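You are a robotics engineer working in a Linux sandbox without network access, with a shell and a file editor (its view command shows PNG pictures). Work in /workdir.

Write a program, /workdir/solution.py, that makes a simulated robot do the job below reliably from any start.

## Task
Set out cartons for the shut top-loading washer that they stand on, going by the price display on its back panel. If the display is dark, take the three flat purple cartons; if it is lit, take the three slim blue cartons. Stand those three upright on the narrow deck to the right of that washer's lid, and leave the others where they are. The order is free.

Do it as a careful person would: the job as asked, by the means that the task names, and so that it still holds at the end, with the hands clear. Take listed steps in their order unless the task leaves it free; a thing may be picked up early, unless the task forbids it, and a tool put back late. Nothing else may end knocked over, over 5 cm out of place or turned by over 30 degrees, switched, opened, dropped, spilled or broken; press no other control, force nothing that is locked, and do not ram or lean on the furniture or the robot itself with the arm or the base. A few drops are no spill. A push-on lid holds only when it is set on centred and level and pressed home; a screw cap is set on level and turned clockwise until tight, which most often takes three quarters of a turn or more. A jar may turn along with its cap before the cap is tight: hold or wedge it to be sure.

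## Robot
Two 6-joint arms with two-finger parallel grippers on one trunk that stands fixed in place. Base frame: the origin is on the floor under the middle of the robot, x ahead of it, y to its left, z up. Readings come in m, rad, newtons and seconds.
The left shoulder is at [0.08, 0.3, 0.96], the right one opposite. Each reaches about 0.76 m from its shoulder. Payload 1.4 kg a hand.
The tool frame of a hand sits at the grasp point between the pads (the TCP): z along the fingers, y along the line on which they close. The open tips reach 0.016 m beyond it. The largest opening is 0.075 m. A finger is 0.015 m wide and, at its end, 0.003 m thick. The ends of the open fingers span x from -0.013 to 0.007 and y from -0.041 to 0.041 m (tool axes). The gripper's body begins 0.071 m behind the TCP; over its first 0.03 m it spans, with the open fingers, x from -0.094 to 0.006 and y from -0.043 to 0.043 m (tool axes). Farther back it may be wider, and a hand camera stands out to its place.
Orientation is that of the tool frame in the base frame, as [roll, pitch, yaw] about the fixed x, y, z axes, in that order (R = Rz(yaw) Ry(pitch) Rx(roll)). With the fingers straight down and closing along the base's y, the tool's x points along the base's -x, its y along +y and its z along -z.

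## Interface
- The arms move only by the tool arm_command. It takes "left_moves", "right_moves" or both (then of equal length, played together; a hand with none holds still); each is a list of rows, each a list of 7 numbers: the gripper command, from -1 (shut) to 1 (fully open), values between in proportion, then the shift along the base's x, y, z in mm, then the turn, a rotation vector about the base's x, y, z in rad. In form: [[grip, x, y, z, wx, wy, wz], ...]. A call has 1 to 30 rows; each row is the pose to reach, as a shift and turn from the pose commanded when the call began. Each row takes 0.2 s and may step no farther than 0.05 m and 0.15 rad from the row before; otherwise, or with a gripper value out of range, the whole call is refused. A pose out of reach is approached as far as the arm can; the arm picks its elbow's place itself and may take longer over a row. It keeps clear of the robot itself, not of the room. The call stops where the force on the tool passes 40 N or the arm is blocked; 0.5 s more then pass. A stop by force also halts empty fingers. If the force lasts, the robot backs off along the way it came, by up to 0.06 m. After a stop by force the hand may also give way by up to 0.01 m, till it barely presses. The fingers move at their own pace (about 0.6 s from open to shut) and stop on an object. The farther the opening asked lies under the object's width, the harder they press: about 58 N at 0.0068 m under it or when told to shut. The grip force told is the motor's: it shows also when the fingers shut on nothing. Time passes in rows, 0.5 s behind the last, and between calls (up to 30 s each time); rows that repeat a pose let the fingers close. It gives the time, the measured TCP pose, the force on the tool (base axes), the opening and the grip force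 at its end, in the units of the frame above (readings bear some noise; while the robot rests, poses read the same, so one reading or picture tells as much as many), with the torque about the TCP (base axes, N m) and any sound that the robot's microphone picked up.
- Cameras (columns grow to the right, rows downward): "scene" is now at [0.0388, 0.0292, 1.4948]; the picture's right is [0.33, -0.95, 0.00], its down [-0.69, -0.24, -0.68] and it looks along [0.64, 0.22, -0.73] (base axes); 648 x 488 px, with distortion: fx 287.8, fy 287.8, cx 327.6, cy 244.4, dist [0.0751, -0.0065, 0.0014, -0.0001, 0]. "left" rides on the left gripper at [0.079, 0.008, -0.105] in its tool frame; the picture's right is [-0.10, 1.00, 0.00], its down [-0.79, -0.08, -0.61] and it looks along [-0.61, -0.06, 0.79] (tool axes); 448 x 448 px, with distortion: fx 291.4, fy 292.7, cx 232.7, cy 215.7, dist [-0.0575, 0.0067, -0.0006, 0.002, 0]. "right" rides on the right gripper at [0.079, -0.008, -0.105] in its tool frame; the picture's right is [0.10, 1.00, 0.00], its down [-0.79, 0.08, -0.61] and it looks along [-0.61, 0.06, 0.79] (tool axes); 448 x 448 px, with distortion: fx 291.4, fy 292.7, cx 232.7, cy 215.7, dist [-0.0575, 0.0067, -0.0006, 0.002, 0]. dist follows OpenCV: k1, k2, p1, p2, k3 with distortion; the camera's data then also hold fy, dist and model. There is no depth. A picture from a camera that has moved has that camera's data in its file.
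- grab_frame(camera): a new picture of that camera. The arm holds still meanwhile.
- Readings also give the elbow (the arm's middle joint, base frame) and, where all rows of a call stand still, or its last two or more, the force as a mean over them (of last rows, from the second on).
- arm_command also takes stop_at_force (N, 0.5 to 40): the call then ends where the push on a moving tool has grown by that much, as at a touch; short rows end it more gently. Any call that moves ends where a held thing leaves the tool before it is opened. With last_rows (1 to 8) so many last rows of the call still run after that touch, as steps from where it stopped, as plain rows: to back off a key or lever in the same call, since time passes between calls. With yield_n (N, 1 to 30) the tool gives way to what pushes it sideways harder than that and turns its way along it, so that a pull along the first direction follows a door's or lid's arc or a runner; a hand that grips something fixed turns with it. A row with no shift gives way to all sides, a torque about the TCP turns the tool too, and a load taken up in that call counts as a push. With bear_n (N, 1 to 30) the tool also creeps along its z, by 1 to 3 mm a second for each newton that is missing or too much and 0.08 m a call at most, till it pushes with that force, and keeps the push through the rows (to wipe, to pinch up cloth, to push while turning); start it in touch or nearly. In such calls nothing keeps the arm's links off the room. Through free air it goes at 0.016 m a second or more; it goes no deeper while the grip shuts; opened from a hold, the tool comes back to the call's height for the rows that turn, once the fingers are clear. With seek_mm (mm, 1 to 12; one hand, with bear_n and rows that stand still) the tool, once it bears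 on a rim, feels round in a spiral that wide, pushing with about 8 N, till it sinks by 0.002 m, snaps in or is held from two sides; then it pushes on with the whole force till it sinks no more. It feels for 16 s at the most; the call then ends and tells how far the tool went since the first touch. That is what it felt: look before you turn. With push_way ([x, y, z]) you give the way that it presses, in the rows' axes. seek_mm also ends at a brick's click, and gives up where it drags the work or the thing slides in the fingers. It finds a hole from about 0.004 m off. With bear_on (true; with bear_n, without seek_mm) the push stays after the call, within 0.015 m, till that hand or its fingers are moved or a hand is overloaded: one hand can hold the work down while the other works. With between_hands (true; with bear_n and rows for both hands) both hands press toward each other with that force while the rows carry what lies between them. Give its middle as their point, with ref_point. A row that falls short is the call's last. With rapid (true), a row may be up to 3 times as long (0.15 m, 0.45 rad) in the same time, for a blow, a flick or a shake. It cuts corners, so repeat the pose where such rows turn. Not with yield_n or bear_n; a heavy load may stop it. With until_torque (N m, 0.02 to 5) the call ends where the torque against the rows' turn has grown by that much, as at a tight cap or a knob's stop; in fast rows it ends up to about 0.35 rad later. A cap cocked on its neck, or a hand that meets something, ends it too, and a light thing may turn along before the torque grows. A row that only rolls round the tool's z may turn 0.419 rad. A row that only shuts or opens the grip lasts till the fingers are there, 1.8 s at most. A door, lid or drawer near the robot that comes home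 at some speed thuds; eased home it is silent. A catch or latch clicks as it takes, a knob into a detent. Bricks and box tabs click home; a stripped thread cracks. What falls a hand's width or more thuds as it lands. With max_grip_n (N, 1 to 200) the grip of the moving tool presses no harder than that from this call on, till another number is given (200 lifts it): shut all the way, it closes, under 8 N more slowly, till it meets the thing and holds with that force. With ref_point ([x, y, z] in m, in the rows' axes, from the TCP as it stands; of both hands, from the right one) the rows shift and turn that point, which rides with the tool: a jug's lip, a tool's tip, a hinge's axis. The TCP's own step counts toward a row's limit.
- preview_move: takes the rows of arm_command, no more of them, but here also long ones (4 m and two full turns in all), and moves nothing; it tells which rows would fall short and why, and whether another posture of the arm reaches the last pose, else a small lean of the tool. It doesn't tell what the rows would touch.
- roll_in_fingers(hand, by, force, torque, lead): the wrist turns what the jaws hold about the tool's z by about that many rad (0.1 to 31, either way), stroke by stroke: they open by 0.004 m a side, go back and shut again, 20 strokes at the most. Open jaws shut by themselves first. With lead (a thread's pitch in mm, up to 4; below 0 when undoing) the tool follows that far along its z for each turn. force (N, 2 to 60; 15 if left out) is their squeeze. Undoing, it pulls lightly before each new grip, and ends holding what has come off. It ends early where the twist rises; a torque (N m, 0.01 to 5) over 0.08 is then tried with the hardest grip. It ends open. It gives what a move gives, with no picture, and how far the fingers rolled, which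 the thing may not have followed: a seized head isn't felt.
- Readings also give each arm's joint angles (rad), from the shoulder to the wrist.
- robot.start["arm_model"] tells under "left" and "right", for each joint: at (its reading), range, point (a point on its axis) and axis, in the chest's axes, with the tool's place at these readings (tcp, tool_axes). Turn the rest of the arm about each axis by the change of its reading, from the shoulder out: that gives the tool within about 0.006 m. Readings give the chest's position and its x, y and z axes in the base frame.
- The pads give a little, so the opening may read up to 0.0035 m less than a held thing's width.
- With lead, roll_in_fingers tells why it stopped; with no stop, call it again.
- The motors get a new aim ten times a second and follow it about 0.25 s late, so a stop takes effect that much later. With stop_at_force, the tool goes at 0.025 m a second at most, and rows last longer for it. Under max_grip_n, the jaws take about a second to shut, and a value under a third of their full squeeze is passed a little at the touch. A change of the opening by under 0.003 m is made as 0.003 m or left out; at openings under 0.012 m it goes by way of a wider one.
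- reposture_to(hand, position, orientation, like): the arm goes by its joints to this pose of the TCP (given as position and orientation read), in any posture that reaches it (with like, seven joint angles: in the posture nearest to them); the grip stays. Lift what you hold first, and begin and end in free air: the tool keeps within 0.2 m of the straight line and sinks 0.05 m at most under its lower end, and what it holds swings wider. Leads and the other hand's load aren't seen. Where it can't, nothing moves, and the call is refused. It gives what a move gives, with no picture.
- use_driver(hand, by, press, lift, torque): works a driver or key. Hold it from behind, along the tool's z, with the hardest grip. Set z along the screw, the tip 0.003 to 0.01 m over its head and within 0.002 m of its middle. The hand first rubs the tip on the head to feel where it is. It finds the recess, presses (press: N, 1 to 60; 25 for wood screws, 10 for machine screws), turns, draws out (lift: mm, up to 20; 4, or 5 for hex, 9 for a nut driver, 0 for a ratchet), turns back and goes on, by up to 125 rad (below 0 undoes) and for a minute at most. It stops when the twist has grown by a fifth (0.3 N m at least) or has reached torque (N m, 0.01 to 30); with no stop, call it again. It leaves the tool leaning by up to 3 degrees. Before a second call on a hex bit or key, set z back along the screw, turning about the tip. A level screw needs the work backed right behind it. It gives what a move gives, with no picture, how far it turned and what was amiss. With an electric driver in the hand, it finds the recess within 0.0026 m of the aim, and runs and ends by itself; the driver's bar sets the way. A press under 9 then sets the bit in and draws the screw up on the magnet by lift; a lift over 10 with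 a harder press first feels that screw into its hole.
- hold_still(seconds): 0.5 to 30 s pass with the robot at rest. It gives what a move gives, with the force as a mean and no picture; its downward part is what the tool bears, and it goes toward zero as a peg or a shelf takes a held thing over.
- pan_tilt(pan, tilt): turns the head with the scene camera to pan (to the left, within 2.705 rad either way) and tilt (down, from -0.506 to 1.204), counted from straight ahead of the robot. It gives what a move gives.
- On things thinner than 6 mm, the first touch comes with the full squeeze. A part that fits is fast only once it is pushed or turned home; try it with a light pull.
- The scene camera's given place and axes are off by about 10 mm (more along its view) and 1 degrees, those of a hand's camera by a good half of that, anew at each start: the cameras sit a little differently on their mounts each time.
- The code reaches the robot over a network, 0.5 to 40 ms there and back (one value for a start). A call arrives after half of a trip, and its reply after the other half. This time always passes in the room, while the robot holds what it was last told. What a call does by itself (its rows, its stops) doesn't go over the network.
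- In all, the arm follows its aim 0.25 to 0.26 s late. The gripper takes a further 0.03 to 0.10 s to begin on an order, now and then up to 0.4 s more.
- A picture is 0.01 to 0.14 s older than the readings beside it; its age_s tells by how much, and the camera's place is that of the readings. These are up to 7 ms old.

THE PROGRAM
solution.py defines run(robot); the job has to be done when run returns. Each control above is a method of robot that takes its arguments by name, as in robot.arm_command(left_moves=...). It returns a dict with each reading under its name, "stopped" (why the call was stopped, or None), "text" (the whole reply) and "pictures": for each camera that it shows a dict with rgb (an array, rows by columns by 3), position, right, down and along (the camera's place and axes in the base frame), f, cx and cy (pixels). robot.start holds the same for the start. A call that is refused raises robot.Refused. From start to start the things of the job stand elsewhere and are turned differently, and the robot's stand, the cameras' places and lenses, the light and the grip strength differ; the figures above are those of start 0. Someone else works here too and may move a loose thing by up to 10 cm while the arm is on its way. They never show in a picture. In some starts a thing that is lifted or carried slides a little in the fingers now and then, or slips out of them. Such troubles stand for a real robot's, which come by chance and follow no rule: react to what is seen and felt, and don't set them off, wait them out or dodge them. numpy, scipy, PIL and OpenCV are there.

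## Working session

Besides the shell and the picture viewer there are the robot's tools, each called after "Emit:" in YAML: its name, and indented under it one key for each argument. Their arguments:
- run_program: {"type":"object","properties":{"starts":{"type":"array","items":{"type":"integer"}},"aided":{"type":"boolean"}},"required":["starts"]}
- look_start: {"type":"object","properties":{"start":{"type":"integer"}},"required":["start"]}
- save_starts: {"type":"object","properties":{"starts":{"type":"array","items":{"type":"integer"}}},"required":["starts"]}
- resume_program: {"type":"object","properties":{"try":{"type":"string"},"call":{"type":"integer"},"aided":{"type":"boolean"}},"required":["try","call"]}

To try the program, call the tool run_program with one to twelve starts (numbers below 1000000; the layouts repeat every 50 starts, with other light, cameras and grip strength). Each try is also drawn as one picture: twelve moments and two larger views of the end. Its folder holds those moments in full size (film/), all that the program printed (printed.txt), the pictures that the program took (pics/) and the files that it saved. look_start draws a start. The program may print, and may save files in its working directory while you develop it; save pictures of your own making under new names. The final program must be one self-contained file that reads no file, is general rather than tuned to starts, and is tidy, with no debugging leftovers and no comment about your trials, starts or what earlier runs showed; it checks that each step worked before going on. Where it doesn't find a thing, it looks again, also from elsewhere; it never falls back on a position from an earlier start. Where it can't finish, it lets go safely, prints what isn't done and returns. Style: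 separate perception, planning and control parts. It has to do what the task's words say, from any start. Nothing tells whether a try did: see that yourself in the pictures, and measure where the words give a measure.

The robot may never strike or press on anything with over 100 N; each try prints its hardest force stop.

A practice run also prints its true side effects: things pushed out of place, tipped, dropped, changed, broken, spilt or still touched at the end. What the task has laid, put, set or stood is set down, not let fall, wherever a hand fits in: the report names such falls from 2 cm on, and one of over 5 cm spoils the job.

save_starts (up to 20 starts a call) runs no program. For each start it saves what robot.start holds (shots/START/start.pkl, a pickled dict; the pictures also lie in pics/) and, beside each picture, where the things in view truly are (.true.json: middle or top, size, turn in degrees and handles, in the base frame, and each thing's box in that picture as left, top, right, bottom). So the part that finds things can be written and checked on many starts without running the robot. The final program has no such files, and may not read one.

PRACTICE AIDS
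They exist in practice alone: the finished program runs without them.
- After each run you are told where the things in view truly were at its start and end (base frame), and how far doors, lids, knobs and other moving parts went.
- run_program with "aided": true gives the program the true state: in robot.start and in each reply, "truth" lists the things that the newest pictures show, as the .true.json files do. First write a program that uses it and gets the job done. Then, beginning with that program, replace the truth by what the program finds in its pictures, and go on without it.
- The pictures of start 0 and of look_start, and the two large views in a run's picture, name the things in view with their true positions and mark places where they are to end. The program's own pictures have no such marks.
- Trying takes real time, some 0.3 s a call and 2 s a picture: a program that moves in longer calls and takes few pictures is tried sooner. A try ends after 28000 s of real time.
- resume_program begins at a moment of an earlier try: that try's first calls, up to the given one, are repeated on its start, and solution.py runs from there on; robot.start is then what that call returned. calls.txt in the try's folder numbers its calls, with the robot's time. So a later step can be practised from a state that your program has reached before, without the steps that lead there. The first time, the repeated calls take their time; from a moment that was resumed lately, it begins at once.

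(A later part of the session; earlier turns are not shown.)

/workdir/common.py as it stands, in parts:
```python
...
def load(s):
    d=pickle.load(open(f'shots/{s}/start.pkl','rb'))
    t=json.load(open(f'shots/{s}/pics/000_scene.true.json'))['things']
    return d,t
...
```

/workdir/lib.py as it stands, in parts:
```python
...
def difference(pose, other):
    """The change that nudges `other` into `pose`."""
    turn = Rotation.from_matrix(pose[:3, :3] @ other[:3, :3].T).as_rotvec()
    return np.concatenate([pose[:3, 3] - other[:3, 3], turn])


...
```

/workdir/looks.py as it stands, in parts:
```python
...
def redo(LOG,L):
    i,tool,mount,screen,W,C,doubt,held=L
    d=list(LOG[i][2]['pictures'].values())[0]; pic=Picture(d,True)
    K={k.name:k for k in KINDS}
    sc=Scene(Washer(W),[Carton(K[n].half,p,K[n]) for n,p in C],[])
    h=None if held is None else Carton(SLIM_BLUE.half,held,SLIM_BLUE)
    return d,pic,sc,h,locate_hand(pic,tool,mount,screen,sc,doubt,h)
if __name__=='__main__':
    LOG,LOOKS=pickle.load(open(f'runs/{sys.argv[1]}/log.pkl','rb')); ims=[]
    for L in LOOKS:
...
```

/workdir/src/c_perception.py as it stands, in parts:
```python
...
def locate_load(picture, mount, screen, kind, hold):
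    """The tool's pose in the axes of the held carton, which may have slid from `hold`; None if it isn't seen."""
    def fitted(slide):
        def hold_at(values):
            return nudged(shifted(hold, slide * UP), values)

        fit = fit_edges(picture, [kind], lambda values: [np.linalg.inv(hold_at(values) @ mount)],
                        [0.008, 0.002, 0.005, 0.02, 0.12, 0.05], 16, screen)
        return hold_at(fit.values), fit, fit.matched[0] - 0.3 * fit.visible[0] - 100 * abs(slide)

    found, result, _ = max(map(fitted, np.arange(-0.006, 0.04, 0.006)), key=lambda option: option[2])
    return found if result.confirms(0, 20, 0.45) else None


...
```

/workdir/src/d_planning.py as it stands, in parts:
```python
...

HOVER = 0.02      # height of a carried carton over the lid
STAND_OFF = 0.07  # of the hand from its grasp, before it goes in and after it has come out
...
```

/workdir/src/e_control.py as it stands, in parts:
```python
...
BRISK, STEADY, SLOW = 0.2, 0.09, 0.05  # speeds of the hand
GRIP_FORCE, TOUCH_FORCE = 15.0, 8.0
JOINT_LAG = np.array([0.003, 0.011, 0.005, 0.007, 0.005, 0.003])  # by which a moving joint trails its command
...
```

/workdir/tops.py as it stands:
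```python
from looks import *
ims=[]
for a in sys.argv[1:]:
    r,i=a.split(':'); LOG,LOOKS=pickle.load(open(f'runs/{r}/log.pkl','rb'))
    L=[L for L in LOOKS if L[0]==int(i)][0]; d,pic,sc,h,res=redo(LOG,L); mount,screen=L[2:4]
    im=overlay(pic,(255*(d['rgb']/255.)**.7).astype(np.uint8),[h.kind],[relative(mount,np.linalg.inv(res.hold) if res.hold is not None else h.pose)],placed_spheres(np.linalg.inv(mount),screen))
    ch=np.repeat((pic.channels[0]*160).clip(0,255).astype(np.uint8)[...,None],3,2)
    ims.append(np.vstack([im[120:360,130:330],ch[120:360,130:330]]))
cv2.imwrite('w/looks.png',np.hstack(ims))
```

Emit:
run_program:
  starts: [6,36,40]
  aided: true

```text
start 6: the program ran to its end; ended at 259 s after 144 calls; force stops 0; side effects: none; picture: runs/012_start6/film.png
truly, at the start (base frame, m): dye catcher box middle [0.519, 0.08, 0.984], turned -113.0 degrees; washer five deck top [0.655, -0.07, 0.908], turned -90.0 degrees; dye catcher box middle [0.641, 0.162, 0.984], turned -66.0 degrees; dye catcher box middle [0.623, 0.362, 0.984], turned -30.0 degrees; washer five lid middle [0.658, 0.207, 0.915], turned to -0.0 degrees (shut 0.0, open 99.0); washer six lid middle [0.658, -0.451, 0.915], turned to -0.0 degrees (shut 0.0, open 99.0)
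truly, at the end (base frame, m): dye catcher box middle [0.738, -0.07, 0.973], turned -165.0 degrees; dye catcher box middle [0.602, -0.077, 0.973], turned -15.0 degrees; dye catcher box middle [0.499, -0.069, 0.973], turned -74.0 degrees; washer six lid middle [0.658, -0.451, 0.915], turned to -0.0 degrees (shut 0.0, open 99.0)
truly, parts that move: washer five lid turns from 0 (shut) to 99 (open) degrees: -0 at the start, -0 to -0 on the way, -0 at the end; washer six lid turns from 0 (shut) to 99 (open) degrees: -0 at the start, -0 to -0 on the way, -0 at the end; washer five gentle button slides from 0 (shut) to 2 (open) mm: -0 at the start, -0 to -0 on the way, -0 at the end; washer five rinse button slides from 0 (shut) to 2 (open) mm: -0 at the start, -0 to -0 on the way, -0 at the end; washer five hot button slides from 0 (shut) to 2 (open) mm: -0 at the start, -0 to -0 on the way, -0 at the end; washer five warm button slides from 0 (shut) to 2 (open) mm: -0 at the start, -0 to -0 on the way, -0 at the end; washer five heavy button slides from 0 (shut) to 2 (open) mm: -0 at the start, -0 to -0 on the way, -0 at the end; washer five cold button slides from 0 (shut) to 2 (open) mm: -0 at the start, -0 to -0 on the way, -0 at the end
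The display is lit: the slim blue cartons are wanted.
Done: the three cartons stand on the deck.

start 36: the program ran to its end; ended at 208 s after 113 calls; force stops 0; side effects: none; picture: runs/012_start36/film.png
truly, at the start (base frame, m): dye catcher box middle [0.556, 0.09, 0.984], turned 52.0 degrees; washer five deck top [0.655, -0.12, 0.908], turned -90.0 degrees; dye catcher box middle [0.704, 0.128, 0.984], turned -87.0 degrees; dye catcher box middle [0.58, 0.183, 0.984], turned -1.0 degrees; washer five lid middle [0.658, 0.157, 0.915], turned to -0.0 degrees (shut 0.0, open 99.0); washer six lid middle [0.658, -0.501, 0.915], turned to -0.0 degrees (shut 0.0, open 99.0)
truly, at the end (base frame, m): dye catcher box middle [0.754, -0.121, 0.973], turned 15.0 degrees; dye catcher box middle [0.501, -0.119, 0.973], turned -76.0 degrees; dye catcher box middle [0.614, -0.12, 0.973], turned -30.0 degrees; washer six lid middle [0.658, -0.501, 0.915], turned to -0.0 degrees (shut 0.0, open 99.0)
truly, parts that move: washer five lid turns from 0 (shut) to 99 (open) degrees: -0 at the start, -0 to -0 on the way, -0 at the end; washer six lid turns from 0 (shut) to 99 (open) degrees: -0 at the start, -0 to -0 on the way, -0 at the end; washer five rinse button slides from 0 (shut) to 2 (open) mm: -0 at the start, -0 to -0 on the way, -0 at the end; washer five heavy button slides from 0 (shut) to 2 (open) mm: -0 at the start, -0 to -0 on the way, -0 at the end; washer five gentle button slides from 0 (shut) to 2 (open) mm: -0 at the start, -0 to -0 on the way, -0 at the end; washer five warm button slides from 0 (shut) to 2 (open) mm: -0 at the start, -0 to -0 on the way, -0 at the end; washer five cold button slides from 0 (shut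) to 2 (open) mm: -0 at the start, -0 to -0 on the way, -0 at the end; washer five hot button slides from 0 (shut) to 2 (open) mm: -0 at the start, -0 to -0 on the way, -0 at the end
The display is lit: the slim blue cartons are wanted.
Done: the three cartons stand on the deck.

start 40: the program ran to its end; ended at 341 s after 192 calls; force stops 0; side effects: none; picture: runs/012_start40/film.png
truly, at the start (base frame, m): dye catcher box middle [0.541, 0.064, 0.984], turned 4.0 degrees; washer five deck top [0.555, -0.12, 0.908], turned -90.0 degrees; dye catcher box middle [0.44, 0.168, 0.984], turned 82.0 degrees; dye catcher box middle [0.578, 0.249, 0.984], turned -97.0 degrees; washer six lid middle [0.558, -0.501, 0.915], turned to -0.0 degrees (shut 0.0, open 99.0)
truly, at the end (base frame, m): dye catcher box middle [0.412, -0.112, 0.973], turned -46.0 degrees; dye catcher box middle [0.654, -0.121, 0.973], turned 14.0 degrees; dye catcher box middle [0.535, -0.115, 0.973], turned 121.0 degrees; washer six lid middle [0.558, -0.501, 0.915], turned to -0.0 degrees (shut 0.0, open 99.0)
truly, parts that move: washer six lid turns from 0 (shut) to 99 (open) degrees: -0 at the start, -0 to -0 on the way, -0 at the end; washer five lid turns from 0 (shut) to 99 (open) degrees: -0 at the start, -0 to -0 on the way, -0 at the end; washer five gentle button slides from 0 (shut) to 2 (open) mm: -0 at the start, -0 to -0 on the way, -0 at the end; washer five hot button slides from 0 (shut) to 2 (open) mm: -0 at the start, -0 to -0 on the way, -0 at the end; washer five rinse button slides from 0 (shut) to 2 (open) mm: -0 at the start, -0 to -0 on the way, -0 at the end; washer five warm button slides from 0 (shut) to 2 (open) mm: -0 at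 the start, -0 to -0 on the way, -0 at the end; washer five heavy button slides from 0 (shut) to 2 (open) mm: -0 at the start, -0 to -0 on the way, -0 at the end; washer five cold button slides from 0 (shut) to 2 (open) mm: -0 at the start, -0 to -0 on the way, -0 at the end
The display is lit: the slim blue cartons are wanted.
Done: the three cartons stand on the deck.
```

```bash
cd /workdir; cat > tr.sh <<'E'
#!/bin/bash
# short trace
grep -v "^  look .* OK\|^  plan" runs/$1/trace.txt | sed "s/('dry'[^)]*)//g; s/'dye', //g; s/'//g; s/, /,/g" | grep -v "^   truth [0-9]* *$" | cut -c1-${2:-170}
E
chmod +x tr.sh; ./tr.sh 012_start40
```

```text
   truth 0 (541,64,984,4,0) (440,168,984,82,0) (578,249,984,-97,0)
survey 5 [[529,67,984]4,[427,172,984]84,[565,253,984]-98] 6 margins []
survey 12 [[542,64,984]4,[440,169,984]83,[578,250,984]-98] 6 margins []
MOVE left [542,64,984]4 dip 50 skew 0 open 0.06  cost 1.3 to deck
  fingers 22 0 -> 0.0342 [521,63,1005]4
  est 23 [541,67,985]9 tilt [ 1. -0.] hold [-20.  -2.  20.] w 0.0342
   truth 25 (533,64,984,4,0)
  est 25 [535,67,984]9 tilt [-1.  0.] hold [-15.  -2.  39.] w 0.0342
   truth 28 (489,19,997,-14,1)
  est 28 [492,16,991]-12 tilt [-1.  0.] hold [-16.  -0.  49.] w 0.0342
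   truth 31 (448,-32,1003,-31,1)
  est 31 [451,-35,1002]-32 tilt [-1.  0.] hold [-17.   1.  50.] w 0.0342
   truth 33 (417,-113,1005,-44,1)
  est 33 [419,-116,1009]-42 tilt [-1. -0.] hold [-16.  -1.  50.] w 0.0342
   STOP 36 74.8 stopped in row 2 (left hand): the force on the tool changed by as much as was asked; the commanded p
   STOP 37 75.9 stopped in row 2 (left hand): the force on the tool changed by as much as was asked; the commanded p
  lowered 38 [405,-106,1028]-46 F [1.8,-2.0,-1.5,-2.2,-3.3]
   truth 39 (413,-114,974,-47,1)
  fingers 40 0.06 -> 0.0602 [405,-106,1029]-46
   truth 43 (412,-112,973,-46,0)
survey 43 [[412,-115,973]-47,[440,169,984]83,[578,250,984]-98] 6 margins [10]
MOVE right [440,169,984]83 dip 20 skew 0 open 0.075 up cost 0.4 to deck
  fingers 57 0 -> 0.0343 [435,146,1009]81
   truth 58 (441,168,984,82,1)
  est 58 [439,167,956]80 tilt [0. 1.] hold [-24.   0.  53.] w 0.0343
   truth 61 (442,169,1033,81,3)
  est 61 [439,167,981]80 tilt [-1. -0.] hold [-23.  -0.  77.] w 0.0342
  CUT SHORT
   truth 64 (485,166,1053,81,1)
  est 64 [483,167,1003]80 tilt [-1.  0.] hold [-24.  -0.  77.] w 0.0342
   STOP 68 132.9 stopped in row 2 (right hand): the force on the tool changed by as much as was asked; the commanded 
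   STOP 69 133.9 stopped in row 2 (right hand): the force on the tool changed by as much as was asked; the commanded 
   STOP 70 135.1 stopped in row 2 (right hand): the force on the tool changed by as much as was asked; the commanded 
   STOP 71 136.1 stopped in row 2 (right hand): the force on the tool changed by as much as was asked; the commanded 
   STOP 73 137.9 stopped in row 2 (right hand): the force on the tool changed by as much as was asked; the commanded 
   STOP 75 140.3 stopped in row 2 (right hand): the force on the tool changed by as much as was asked; the commanded 
   STOP 78 143.3 stopped in row 2 (right hand): the force on the tool changed by as much as was asked; the commanded 
   STOP 80 145.8 stopped in row 2 (right hand): the force on the tool changed by as much as was asked; the commanded 
  lowered 83 [474,144,1009]80 F [1.8,-1.1,0.7,1.8,-0.7]
   truth 84 (475,165,985,80,2)
  fingers 85 0.06 -> 0.0602 [472,143,1007]80
   truth 88 (474,164,984,81,0)
survey 88 [[412,-115,973]-47,[475,164,984]82,[578,250,984]-99] 6 margins [10]
MOVE right [475,164,984]82 dip 20 skew 0 open 0.075  cost 0.3 to deck
  fingers 99 0 -> 0.0342 [467,144,1007]83
   truth 100 (469,164,984,82,0)
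  est 100 [466,164,982]83 tilt [-0.  0.] hold [-18.  -1.  24.] w 0.0342
   truth 103 (469,164,1007,82,1)
  est 103 [466,165,1004]83 tilt [-0.  0.] hold [-18.  -1.  24.] w 0.0342
   truth 105 (489,126,1000,61,2)
  est 105 [487,127,997]62 tilt [-2.  2.] hold [-18.  -1.  24.] w 0.0342
   truth 108 (548,41,1004,64,2)
  est 108 [550,45,1000]65 tilt [-1.  1.] hold [-18.  -1.  24.] w 0.0342
   truth 110 (587,-33,1002,48,3)
  est 110 [590,-36,1000]49 tilt [-2.  2.] hold [-18.  -1.  24.] w 0.0342
   truth 113 (616,-73,1004,31,2)
  est 113 [621,-72,1001]32 tilt [-1.  1.] hold [-18.  -1.  24.] w 0.0342
   truth 115 (647,-119,998,14,3)
  est 115 [652,-117,993]15 tilt [-1.  1.] hold [-17.  -1.  25.] w 0.0342
  lowered 122 [644,-123,993]14 F [1.7,-0.4,0.6,1.7,-0.1]
   truth 123 (656,-121,974,14,1)
  fingers 124 0.06 -> 0.0602 [642,-124,990]14
   truth 127 (654,-121,973,14,0)
survey 127 [[657,-121,973]16,[412,-115,973]-47,[579,250,984]-98] 6 margins [30,10]
MOVE left [579,250,984]-98 dip 20 skew -25 open 0.075 up cost 9.6 to deck
  fingers 139 0 -> 0.0345 [573,230,1013]57
   truth 140 (587,252,984,-121,1)
  look 140 FAIL [3 3 2] [-0.7 -0.   0.3] 37/45 0/0 0/0 0/0 10/35 2/62 102/115 held
  est 140 [587,251,986]59 tilt [0. 1.] hold [-26.   1.  27.] w 0.0345
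   truth 142 (585,251,1004,-121,1)
  est 142 [589,254,1007]59 tilt [-1. -0.] hold [-25.   1.  28.] w 0.0345
   truth 144 (563,201,984,-142,1)
  est 144 [568,204,985]37 tilt [-1.  1.] hold [-24.   2.  43.] w 0.0342
   truth 147 (547,149,990,-165,2)
  est 147 [549,148,992]14 tilt [-3.  2.] hold [-19.   2.  56.] w 0.0342
  CUT SHORT
  lowered 153 [533,149,1042]16 F [0.2,0.6,2.7,3.3,-2.1]
   truth 154 (546,149,984,-165,1)
  fingers 155 0.06 -> 0.0602 [532,149,1041]16
   truth 158 (547,148,984,-165,0)
survey 158 [[657,-121,973]16,[412,-115,973]-47,[549,149,984]15] 6 margins [30,10]
MOVE left [549,149,984]15 dip 30 skew 0 open 0.075  cost 0.1 to deck
  fingers 169 0 -> 0.0342 [530,142,1011]15
   truth 170 (547,147,984,-165,0)
  est 170 [551,148,985]15 tilt [0. 1.] hold [-20.   1.  25.] w 0.0342
   truth 173 (546,147,1001,-165,1)
  est 173 [551,148,1002]14 tilt [-1.  0.] hold [-20.   1.  25.] w 0.0342
   truth 175 (543,88,1001,178,2)
  est 175 [545,87,1001]-3 tilt [1. 0.] hold [-17.   0.  26.] w 0.0342
   truth 177 (543,25,1004,159,4)
  est 177 [544,26,1005]-21 tilt [-1.  0.] hold [-16.  -0.  27.] w 0.0342
   truth 179 (537,-41,998,140,5)
  est 179 [540,-45,999]-41 tilt [-5.  1.] hold [-19.   1.  25.] w 0.0342
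   truth 182 (538,-110,1000,122,2)
  est 182 [540,-112,1002]-59 tilt [-1. -0.] hold [-18.   1.  25.] w 0.0342
   STOP 184 327.8 stopped in row 2 (left hand): the force on the tool changed by as much as was asked; the commanded p
   STOP 185 329.0 stopped in row 2 (left hand): the force on the tool changed by as much as was asked; the commanded p
   STOP 186 330.1 stopped in row 2 (left hand): the force on the tool changed by as much as was asked; the commanded p
  lowered 187 [533,-101,1003]-59 F [1.3,-2.0,-1.0,-1.4,-2.8]
   truth 188 (537,-116,976,121,4)
  fingers 189 0.06 -> 0.0602 [533,-101,1002]-59
   truth 192 (535,-115,973,121,0)
survey 192 [[657,-121,973]15,[536,-117,973]120,[412,-115,973]-47] 6 margins [30,10,10]
```

```bash
cd /workdir; export OMP_NUM_THREADS=1; sed -i 's/im\[120:360,130:330\],ch\[120:360,130:330\]/im[100:400,130:330],ch[100:400,130:330]/; s/(pic.channels\[0\]\*160)/(pic.channels[0]*100+30)/' tops.py; python tops.py 012_start40:58 012_start40:61 012_start40:100 012_start40:23 012_start40:28 012_start40:140 012_start40:179; ./tr.sh 012_start6 | grep -v STOP | tail -62
```

```text
   truth 26 (517,81,984,-113,1)
  est 26 [516,81,987]68 tilt [-0. -0.] hold [-19.  -0.  37.] w 0.0342
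   truth 29 (517,82,1002,-113,0)
  est 29 [515,80,1005]68 tilt [-1. -0.] hold [-20.  -0.  37.] w 0.0342
   truth 31 (586,32,999,-130,1)
  est 31 [588,29,1003]51 tilt [-1.  1.] hold [-20.  -0.  36.] w 0.0342
   truth 33 (657,-17,996,-148,0)
  est 33 [662,-18,999]32 tilt [-0.  0.] hold [-19.  -0.  37.] w 0.0342
   truth 35 (729,-67,997,-165,1)
  est 35 [732,-67,1003]15 tilt [-2.  0.] hold [-19.   0.  38.] w 0.0342
  lowered 41 [720,-73,1018]15 F [1.0,1.8,0.1,1.9,-0.3]
   truth 42 (737,-70,975,-165,2)
  fingers 43 0.06 -> 0.0603 [719,-73,1013]15
   truth 46 (738,-70,973,-165,0)
survey 46 [[741,-70,973]16,[641,161,984]-60,[624,362,984]-30] 6 margins [31]
MOVE left [641,161,984]-60 dip 20 skew 5 open 0.075  cost 1.0 to deck
  fingers 57 0 -> 0.0348 [631,179,1011]-62
   truth 58 (640,162,984,-65,0)
  est 58 [635,162,987]-66 tilt [ 2. -0.] hold [-16.   0.  27.] w 0.0348
   truth 61 (642,165,1001,-65,2)
  est 61 [640,163,1003]-66 tilt [0. 1.] hold [-16.   0.  27.] w 0.0348
   truth 63 (624,90,995,-48,4)
  est 63 [624,88,996]-49 tilt [-1.  0.] hold [-16.   0.  28.] w 0.0345
   truth 65 (608,11,1002,-32,4)
  est 65 [609,9,1002]-31 tilt [-1.  0.] hold [-16.  -0.  27.] w 0.0345
   truth 67 (595,-69,1001,-16,4)
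  est 67 [596,-71,1001]-15 tilt [-2.  1.] hold [-17.  -1.  27.] w 0.0345
  lowered 75 [587,-71,999]-14 F [0.3,1.7,1.1,1.9,2.8]
   truth 76 (602,-75,973,-15,2)
  fingers 77 0.06 -> 0.0603 [586,-72,998]-14
   truth 80 (602,-77,973,-15,0)
survey 80 [[605,-77,973]-13,[741,-69,973]16,[624,362,984]-30] 6 margins [26,30]
MOVE left [624,362,984]-30 dip 30 skew 0 open 0.075  cost 0.0 to deck
  fingers 91 0 -> 0.0342 [606,375,1011]-29
  est 92 [623,364,983]-30 tilt [2. 0.] hold [-18.   0.  26.] w 0.0342
   truth 95 (624,362,1005,-30,2)
  est 95 [624,364,1004]-30 tilt [ 0. -0.] hold [-17.   0.  26.] w 0.0342
   truth 97 (606,255,986,-37,3)
  est 97 [606,255,988]-38 tilt [1. 1.] hold [-14.   1.  40.] w 0.0345
   truth 100 (585,147,985,-50,1)
  est 100 [586,145,987]-51 tilt [ 1. -0.] hold [-10.   1.  56.] w 0.0342
  CUT SHORT
  lowered 107 [584,151,1041]-51 F [-3.2,-1.6,2.4,5.0,2.3]
   truth 108 (590,142,985,-51,1)
  fingers 109 0.06 -> 0.0603 [583,152,1038]-51
   truth 112 (590,143,984,-51,0)
survey 112 [[604,-77,973]-13,[742,-69,973]16,[591,142,984]-50] 6 margins [26,30]
MOVE left [591,142,984]-50 dip 30 skew 0 open 0.075  cost 0.1 to deck
  fingers 124 0 -> 0.0342 [577,158,1009]-50
   truth 125 (589,142,984,-51,1)
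  est 125 [587,140,985]-52 tilt [2. 1.] hold [-18.   1.  24.] w 0.0342
   truth 128 (589,145,1004,-51,2)
  est 128 [587,142,1005]-52 tilt [-0.  0.] hold [-18.   1.  24.] w 0.0342
   truth 130 (535,45,993,-61,3)
  est 130 [535,45,995]-62 tilt [-3. -0.] hold [-19.   0.  23.] w 0.0342
   truth 133 (499,-67,992,-74,2)
  est 133 [499,-69,994]-74 tilt [ 0. -0.] hold [-17.   0.  24.] w 0.0342
  lowered 139 [495,-55,1000]-74 F [0.4,1.6,0.8,-2.5,-1.1]
   truth 140 (499,-70,974,-74,1)
  fingers 141 0.06 -> 0.0603 [495,-54,1000]-74
   truth 144 (499,-69,973,-74,0)
survey 144 [[602,-77,973]-13,[499,-71,973]-73,[741,-70,973]16] 6 margins [26,11,30]
```

View /workdir/w/looks.png

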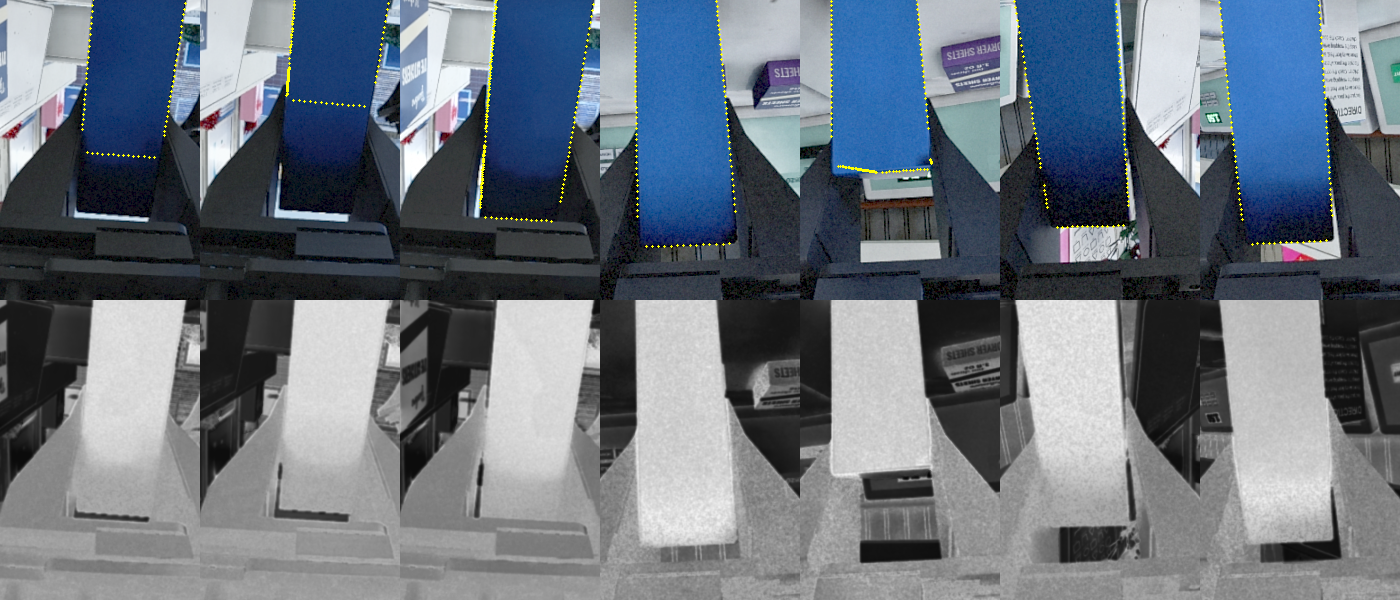

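```bash
cd /workdir; export OMP_NUM_THREADS=1; cat > ed.py <<'E'
def edit(p,pairs):
    p='/workdir/'+p; s=open(p).read()
    for a,b in pairs:
        assert s.count(a)==1,(p,s.count(a),a)
        s=s.replace(a,b)
    open(p,'w').write(s)
E
python - <<'E'
from ed import edit
edit('src/c_perception.py',[("fit.matched[0] - 0.3 * fit.visible[0] - 100 * abs(slide)","fit.matched[0] - 4 * (slide != 0) - 50 * abs(slide)"),
("np.arange(-0.006, 0.04, 0.006)","0.006 * np.arange(-1, 7)")])
edit('src/d_planning.py',[("HOVER = 0.02      #","HOVER = 0.016     #")])
edit('src/e_control.py',[("GRIP_FORCE, TOUCH_FORCE = 15.0, 8.0","GRIP_FORCE, TOUCH_FORCE = 15.0, 18.0")])
E
./build.sh dev; cat > t_load.py <<'E'
from looks import *
import glob,time
np.set_printoptions(suppress=True,linewidth=200,precision=1)
for r in sorted(glob.glob(sys.argv[1])):
    LOG,LOOKS=pickle.load(open(r+'/log.pkl','rb')); out=r[5:]
    for L in LOOKS:
        if L[7] is None: continue
        d,pic,sc,h,res=redo(LOG,L)
        if res.hold is None: out+=f' | {L[0]} None'; continue
        e=(difference(res.hold,np.linalg.inv(h.pose))*np.repeat((1000,57.3),3)).round().astype(int)
        c=(res.tool if res.tool is not None else L[1])@np.linalg.inv(res.hold)
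        T=[t for t in LOG[L[0]][2].get('truth',[]) if 'dye' in t['name']]
        t=min(T,key=lambda t:np.linalg.norm(t['centre']-c[:3,3]),default=None)
        dz=1000*(c[2,3]-t["centre"][2]) if t else 0
        if abs(dz)>5 or abs(e[2])>5: out+=f' | {L[0]} s{e[2]} e{dz:.0f}'
    print(out)
E
python t_load.py 'runs/01[012]_*'
```

```text
010_start0 | 28 s-9 e5 | 83 s12 e2
010_start36
011_start1
011_start2
011_start3
011_start4 | 55 s9 e7 | 78 s-6 e5 | 80 s-6 e6
011_start5
011_start6 | 64 s6 e0 | 87 s-5 e9 | 111 s13 e11 | 113 s0 e26
012_start36
012_start40 | 25 s19 e0 | 28 s9 e-6 | 58 s12 e-10 | 61 s6 e-34 | 64 s0 e-50 | 115 s0 e-5 | 144 s0 e17 | 147 s13 e2
012_start6 | 35 s0 e6 | 97 s-9 e24 | 100 s15 e2
```

Emit:
run_program:
  starts: [7,8,9,10,11,12,13,14]
  aided: true

```text
start 7: the program ran to its end; ended at 205 s after 107 calls; force stops 0; side effects: none; picture: runs/013_start7/film.png
truly, at the start (base frame, m): dye catcher box middle [0.431, 0.123, 0.984], turned 7.0 degrees; washer five deck top [0.555, -0.07, 0.908], turned -90.0 degrees; dye catcher box middle [0.458, 0.207, 0.984], turned 166.0 degrees; dye catcher box middle [0.566, 0.271, 0.984], turned -75.0 degrees; washer five lid middle [0.558, 0.207, 0.915], turned to -0.0 degrees (shut 0.0, open 99.0); washer six lid middle [0.558, -0.451, 0.915], turned to -0.0 degrees (shut 0.0, open 99.0); dryer sheet box middle [0.668, 0.33, 0.932], turned -90.0 degrees; dryer sheet box middle [0.668, 0.22, 0.932], turned -90.0 degrees; dryer sheet box middle [0.668, 0.11, 0.932], turned -90.0 degrees
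truly, at the end (base frame, m): dye catcher box middle [0.662, -0.069, 0.973], turned 16.0 degrees; washer five deck top [0.555, -0.07, 0.908], turned -90.0 degrees; dye catcher box middle [0.513, -0.082, 0.973], turned -180.0 degrees; dye catcher box middle [0.403, -0.077, 0.973], turned -92.0 degrees; washer six lid middle [0.558, -0.451, 0.915], turned to -0.0 degrees (shut 0.0, open 99.0)
truly, parts that move: washer five lid turns from 0 (shut) to 99 (open) degrees: -0 at the start, -0 to -0 on the way, -0 at the end; washer six lid turns from 0 (shut) to 99 (open) degrees: -0 at the start, -0 to -0 on the way, -0 at the end; washer five gentle button slides from 0 (shut) to 2 (open) mm: -0 at the start, -0 to -0 on the way, -0 at the end; washer five rinse button slides from 0 (shut) to 2 (open) mm: -0 at the start, -0 to -0 on the way, -0 at the end; washer five hot button slides from 0 (shut) to 2 (open) mm: -0 at the start, -0 to -0 on the way, -0 at the end; washer five heavy button slides from 0 (shut) to 2 (open) mm: -0 at the start, -0 to -0 on the way, -0 at the end; washer five cold button slides from 0 (shut) to 2 (open) mm: -0 at the start, -0 to -0 on the way, -0 at the end; washer five warm button slides from 0 (shut) to 2 (open) mm: -0 at the start, -0 to -0 on the way, -0 at the end
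The display is lit: the slim blue cartons are wanted.
Starting this carton anew: the arm fell short.
Done: the three cartons stand on the deck.

start 8: the program ran to its end; ended at 247 s after 127 calls; force stops 0; side effects: none; picture: runs/013_start8/film.png
truly, at the start (base frame, m): dye catcher box middle [0.555, 0.03, 0.984], turned -17.0 degrees; washer five deck top [0.655, -0.22, 0.908], turned -90.0 degrees; dye catcher box middle [0.687, -0.009, 0.984], turned -13.0 degrees; dye catcher box middle [0.524, 0.2, 0.984], turned -104.0 degrees; washer five lid middle [0.658, 0.057, 0.915], turned to -0.0 degrees (shut 0.0, open 99.0)
truly, at the end (base frame, m): dye catcher box middle [0.747, -0.235, 0.973], turned 0.0 degrees; dye catcher box middle [0.503, -0.222, 0.973], turned -76.0 degrees; dye catcher box middle [0.623, -0.218, 0.973], turned 179.0 degrees; washer six lid middle [0.658, -0.601, 0.915], turned to -0.0 degrees (shut 0.0, open 99.0)
truly, parts that move: washer five lid turns from 0 (shut) to 99 (open) degrees: -0 at the start, -0 to -0 on the way, -0 at the end; washer six lid turns from 0 (shut) to 99 (open) degrees: -0 at the start, -0 to -0 on the way, -0 at the end; washer five hot button slides from 0 (shut) to 2 (open) mm: -0 at the start, -0 to -0 on the way, -0 at the end; washer five gentle button slides from 0 (shut) to 2 (open) mm: -0 at the start, -0 to -0 on the way, -0 at the end; washer five warm button slides from 0 (shut) to 2 (open) mm: -0 at the start, -0 to -0 on the way, -0 at the end; washer five rinse button slides from 0 (shut) to 2 (open) mm: -0 at the start, -0 to -0 on the way, -0 at the end; washer five cold button slides from 0 (shut) to 2 (open) mm: -0 at the start, -0 to -0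 on the way, -0 at the end; washer five heavy button slides from 0 (shut) to 2 (open) mm: -0 at the start, -0 to -0 on the way, -0 at the end
The display is lit: the slim blue cartons are wanted.
Starting this carton anew: the carton is not where it was seen.
Done: the three cartons stand on the deck.

start 9: the program ran to its end; ended at 218 s after 120 calls; force stops 0; side effects: none; picture: runs/013_start9/film.png
truly, at the start (base frame, m): dye catcher box middle [0.59, 0.117, 0.984], turned 6.0 degrees; washer five deck top [0.605, -0.07, 0.908], turned -90.0 degrees; dye catcher box middle [0.489, 0.259, 0.984], turned -46.0 degrees; dye catcher box middle [0.609, 0.329, 0.984], turned 53.0 degrees; washer five lid middle [0.608, 0.207, 0.915], turned to -0.0 degrees (shut 0.0, open 99.0); washer six lid middle [0.608, -0.451, 0.915], turned to -0.0 degrees (shut 0.0, open 99.0); dryer sheet box middle [0.707, 0.22, 0.932], turned -90.0 degrees; dryer sheet box middle [0.707, 0.33, 0.932], turned -90.0 degrees; dryer sheet box middle [0.707, 0.11, 0.932], turned -90.0 degrees
truly, at the end (base frame, m): dye catcher box middle [0.707, -0.068, 0.973], turned 0.0 degrees; dye catcher box middle [0.566, -0.069, 0.973], turned -15.0 degrees; dye catcher box middle [0.452, -0.074, 0.973], turned -91.0 degrees; washer six lid middle [0.608, -0.451, 0.915], turned to -0.0 degrees (shut 0.0, open 99.0)
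truly, parts that move: washer five lid turns from 0 (shut) to 99 (open) degrees: -0 at the start, -0 to -0 on the way, -0 at the end; washer six lid turns from 0 (shut) to 99 (open) degrees: -0 at the start, -0 to -0 on the way, -0 at the end; washer five rinse button slides from 0 (shut) to 2 (open) mm: -0 at the start, -0 to -0 on the way, -0 at the end; washer five warm button slides from 0 (shut) to 2 (open) mm: -0 at the start, -0 to -0 on the way, -0 at the end; washer five heavy button slides from 0 (shut) to 2 (open) mm: -0 at the start, -0 to -0 on the way, -0 at the end; washer five gentle button slides from 0 (shut) to 2 (open) mm: -0 at the start, -0 to -0 on the way, -0 at the end; washer five cold button slides from 0 (shut) to 2 (open) mm: -0 at the start, -0 to -0 on the way, -0 at the end; washer five hot button slides from 0 (shut) to 2 (open) mm: -0 at the start, -0 to -0 on the way, -0 at the end
The display is lit: the slim blue cartons are wanted.
Done: the three cartons stand on the deck.

start 10: the program ran to its end; ended at 223 s after 124 calls; force stops 0; side effects: none; picture: runs/013_start10/film.png
truly, at the start (base frame, m): dye catcher box middle [0.512, 0.141, 0.984], turned -171.0 degrees; washer five deck top [0.555, -0.02, 0.908], turned -90.0 degrees; dye catcher box middle [0.485, 0.22, 0.984], turned 178.0 degrees; dye catcher box middle [0.445, 0.343, 0.984], turned -122.0 degrees; washer five lid middle [0.558, 0.257, 0.915], turned to -0.0 degrees (shut 0.0, open 99.0); washer six lid middle [0.558, -0.401, 0.915], turned to -0.0 degrees (shut 0.0, open 99.0); dryer sheet box middle [0.691, 0.27, 0.932], turned -90.0 degrees; dryer sheet box middle [0.691, 0.38, 0.932], turned -90.0 degrees; dryer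 sheet box middle [0.691, 0.16, 0.932], turned -90.0 degrees
truly, at the end (base frame, m): dye catcher box middle [0.655, -0.018, 0.973], turned 180.0 degrees; dye catcher box middle [0.515, -0.031, 0.973], turned 179.0 degrees; dye catcher box middle [0.404, -0.024, 0.973], turned 104.0 degrees; washer six lid middle [0.558, -0.401, 0.915], turned to -0.0 degrees (shut 0.0, open 99.0); washer five lid middle [0.558, 0.257, 0.915], turned to -0.0 degrees (shut 0.0, open 99.0)
truly, parts that move: washer five lid turns from 0 (shut) to 99 (open) degrees: -0 at the start, -0 to -0 on the way, -0 at the end; washer six lid turns from 0 (shut) to 99 (open) degrees: -0 at the start, -0 to -0 on the way, -0 at the end; washer five hot button slides from 0 (shut) to 2 (open) mm: -0 at the start, -0 to -0 on the way, -0 at the end; washer five warm button slides from 0 (shut) to 2 (open) mm: -0 at the start, -0 to -0 on the way, -0 at the end; washer five gentle button slides from 0 (shut) to 2 (open) mm: -0 at the start, -0 to -0 on the way, -0 at the end; washer five rinse button slides from 0 (shut) to 2 (open) mm: -0 at the start, -0 to -0 on the way, -0 at the end; washer five cold button slides from 0 (shut) to 2 (open) mm: -0 at the start, -0 to -0 on the way, -0 at the end; washer five heavy button slides from 0 (shut) to 2 (open) mm: -0 at the start, -0 to -0 on the way, -0 at the end
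The display is lit: the slim blue cartons are wanted.
Done: the three cartons stand on the deck.

start 11: the program ran to its end; ended at 228 s after 122 calls; force stops 0; side effects: none; picture: runs/013_start11/film.png
truly, at the start (base frame, m): dye catcher box middle [0.525, 0.111, 0.984], turned -86.0 degrees; washer five deck top [0.655, -0.07, 0.908], turned -90.0 degrees; dye catcher box middle [0.619, 0.116, 0.984], turned -85.0 degrees; dye catcher box middle [0.615, 0.361, 0.984], turned -125.0 degrees; washer five lid middle [0.658, 0.207, 0.915], turned to -0.0 degrees (shut 0.0, open 99.0); washer six lid middle [0.658, -0.451, 0.915], turned to -0.0 degrees (shut 0.0, open 99.0); dryer sheet box middle [0.73, 0.256, 0.932], turned -90.0 degrees; dryer sheet box middle [0.73, 0.366, 0.932], turned -90.0 degrees
truly, at the end (base frame, m): dye catcher box middle [0.601, -0.072, 0.973], turned -75.0 degrees; washer five deck top [0.655, -0.07, 0.908], turned -90.0 degrees; dye catcher box middle [0.695, -0.061, 0.973], turned -14.0 degrees; dye catcher box middle [0.522, -0.069, 0.973], turned 135.0 degrees; washer six lid middle [0.658, -0.451, 0.915], turned to -0.0 degrees (shut 0.0, open 99.0)
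truly, parts that move: washer five lid turns from 0 (shut) to 99 (open) degrees: -0 at the start, -0 to -0 on the way, -0 at the end; washer six lid turns from 0 (shut) to 99 (open) degrees: -0 at the start, -0 to -0 on the way, -0 at the end; washer four start button slides from 0 (shut) to 2 (open) mm: -0 at the start, -0 to -0 on the way, -0 at the end; washer four heavy button slides from 0 (shut) to 2 (open) mm: -0 at the start, -0 to -0 on the way, -0 at the end; washer four cold button slides from 0 (shut) to 2 (open) mm: -0 at the start, -0 to -0 on the way, -0 at the end; washer five gentle button slides from 0 (shut) to 2 (open) mm: -0 at the start, -0 to -0 on the way, -0 at the end; washer five hot button slides from 0 (shut) to 2 (open) mm: -0 at the start, -0 to -0 on the way, -0 at the end; washer five rinse button slides from 0 (shut) to 2 (open) mm: -0 at the start, -0 to -0 on the way, -0 at the end
The display is lit: the slim blue cartons are wanted.
Done: the three cartons stand on the deck.

start 12: the program ran to its end; ended at 273 s after 147 calls; force stops 0; side effects: none; picture: runs/013_start12/film.png
truly, at the start (base frame, m): dye catcher box middle [0.579, 0.071, 0.984], turned 133.0 degrees; washer five deck top [0.655, -0.07, 0.908], turned -90.0 degrees; dye catcher box middle [0.592, 0.234, 0.984], turned -58.0 degrees; dye catcher box middle [0.621, 0.355, 0.984], turned -33.0 degrees; washer five lid middle [0.658, 0.207, 0.915], turned to -0.0 degrees (shut 0.0, open 99.0); washer six lid middle [0.658, -0.451, 0.915], turned to -0.0 degrees (shut 0.0, open 99.0); dryer sheet box middle [0.73, 0.26, 0.932], turned -90.0 degrees; dryer sheet box middle [0.73, 0.37, 0.932], turned -90.0 degrees
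truly, at the end (base frame, m): dye catcher box middle [0.715, -0.079, 0.973], turned 179.0 degrees; dye catcher box middle [0.596, -0.075, 0.973], turned -15.0 degrees; dye catcher box middle [0.498, -0.072, 0.973], turned -75.0 degrees; washer six lid middle [0.658, -0.451, 0.915], turned to -0.0 degrees (shut 0.0, open 99.0)
truly, parts that move: washer five lid turns from 0 (shut) to 99 (open) degrees: -0 at the start, -0 to -0 on the way, -0 at the end; washer six lid turns from 0 (shut) to 99 (open) degrees: -0 at the start, -0 to -0 on the way, -0 at the end; washer five gentle button slides from 0 (shut) to 2 (open) mm: -0 at the start, -0 to -0 on the way, -0 at the end; washer five hot button slides from 0 (shut) to 2 (open) mm: -0 at the start, -0 to -0 on the way, -0 at the end; washer five rinse button slides from 0 (shut) to 2 (open) mm: -0 at the start, -0 to -0 on the way, -0 at the end; washer five warm button slides from 0 (shut) to 2 (open) mm: -0 at the start, -0 to -0 on the way, -0 at the end; washer five heavy button slides from 0 (shut) to 2 (open) mm: -0 at the start, -0 to -0 on the way, -0 at the end; washer five cold button slides from 0 (shut) to 2 (open) mm: -0 at the start, -0 to -0 on the way, -0 at the end
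The display is lit: the slim blue cartons are wanted.
Done: the three cartons stand on the deck.

start 13: the program ran to its end; ended at 218 s after 117 calls; force stops 0; side effects: none; picture: runs/013_start13/film.png
truly, at the start (base frame, m): dye catcher box middle [0.532, 0.076, 0.984], turned -14.0 degrees; washer five deck top [0.605, -0.07, 0.908], turned -90.0 degrees; dye catcher box middle [0.579, 0.154, 0.984], turned -21.0 degrees; dye catcher box middle [0.58, 0.314, 0.984], turned 26.0 degrees; washer five lid middle [0.608, 0.207, 0.915], turned to -0.0 degrees (shut 0.0, open 99.0); washer six lid middle [0.608, -0.451, 0.915], turned to -0.0 degrees (shut 0.0, open 99.0); dryer sheet box middle [0.726, 0.33, 0.932], turned -90.0 degrees; dryer sheet box middle [0.726, 0.22, 0.932], turned -90.0 degrees
truly, at the end (base frame, m): dye catcher box middle [0.705, -0.072, 0.973], turned 15.0 degrees; dye catcher box middle [0.568, -0.073, 0.973], turned -15.0 degrees; dye catcher box middle [0.45, -0.072, 0.973], turned -90.0 degrees; washer six lid middle [0.608, -0.451, 0.915], turned to -0.0 degrees (shut 0.0, open 99.0)
truly, parts that move: washer five lid turns from 0 (shut) to 99 (open) degrees: -0 at the start, -0 to -0 on the way, -0 at the end; washer six lid turns from 0 (shut) to 99 (open) degrees: -0 at the start, -0 to -0 on the way, -0 at the end; washer five cold button slides from 0 (shut) to 2 (open) mm: -0 at the start, -0 to -0 on the way, -0 at the end; washer five heavy button slides from 0 (shut) to 2 (open) mm: -0 at the start, -0 to -0 on the way, -0 at the end; washer five warm button slides from 0 (shut) to 2 (open) mm: -0 at the start, -0 to -0 on the way, -0 at the end; washer five rinse button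 slides from 0 (shut) to 2 (open) mm: -0 at the start, -0 to -0 on the way, -0 at the end; washer five start button slides from 0 (shut) to 2 (open) mm: -0 at the start, -0 to -0 on the way, -0 at the end; washer five hot button slides from 0 (shut) to 2 (open) mm: -0 at the start, -0 to -0 on the way, -0 at the end
The display is lit: the slim blue cartons are wanted.
Done: the three cartons stand on the deck.

start 14: the program ran to its end; ended at 273 s after 148 calls; force stops 0; side effects: none; picture: runs/013_start14/film.png
truly, at the start (base frame, m): dye catcher box middle [0.545, 0.02, 0.984], turned 43.0 degrees; washer five deck top [0.605, -0.12, 0.908], turned -90.0 degrees; dye catcher box middle [0.565, 0.141, 0.984], turned -179.0 degrees; dye catcher box middle [0.502, 0.219, 0.984], turned 36.0 degrees; washer five lid middle [0.608, 0.157, 0.915], turned to -0.0 degrees (shut 0.0, open 99.0); washer six lid middle [0.608, -0.501, 0.915], turned to -0.0 degrees (shut 0.0, open 99.0); dryer sheet box middle [0.711, 0.28, 0.932], turned -90.0 degrees; dryer sheet box middle [0.711, 0.17, 0.932], turned -90.0 degrees
truly, at the end (base frame, m): dye catcher box middle [0.708, -0.12, 0.973], turned 0.0 degrees; dye catcher box middle [0.572, -0.113, 0.973], turned 165.0 degrees; dye catcher box middle [0.451, -0.119, 0.973], turned -90.0 degrees; washer six lid middle [0.608, -0.501, 0.915], turned to -0.0 degrees (shut 0.0, open 99.0)
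truly, parts that move: washer five lid turns from 0 (shut) to 99 (open) degrees: -0 at the start, -0 to -0 on the way, -0 at the end; washer six lid turns from 0 (shut) to 99 (open) degrees: -0 at the start, -0 to -0 on the way, -0 at the end; washer five heavy button slides from 0 (shut) to 2 (open) mm: -0 at the start, -0 to -0 on the way, -0 at the end; washer five start button slides from 0 (shut) to 2 (open) mm: -0 at the start, -0 to -0 on the way, -0 at the end; washer five rinse button slides from 0 (shut) to 2 (open) mm: -0 at the start, -0 to -0 on the way, -0 at the end; washer five cold button slides from 0 (shut) to 2 (open) mm: -0 at the start, -0 to -0 on the way, -0 at the end; washer five warm button slides from 0 (shut) to 2 (open) mm: -0 at the start, -0 to -0 on the way, -0 at the end; washer five gentle button slides from 0 (shut) to 2 (open) mm: -0 at the start, -0 to -0 on the way, -0 at the end
The display is lit: the slim blue cartons are wanted.
Done: the three cartons stand on the deck.
```

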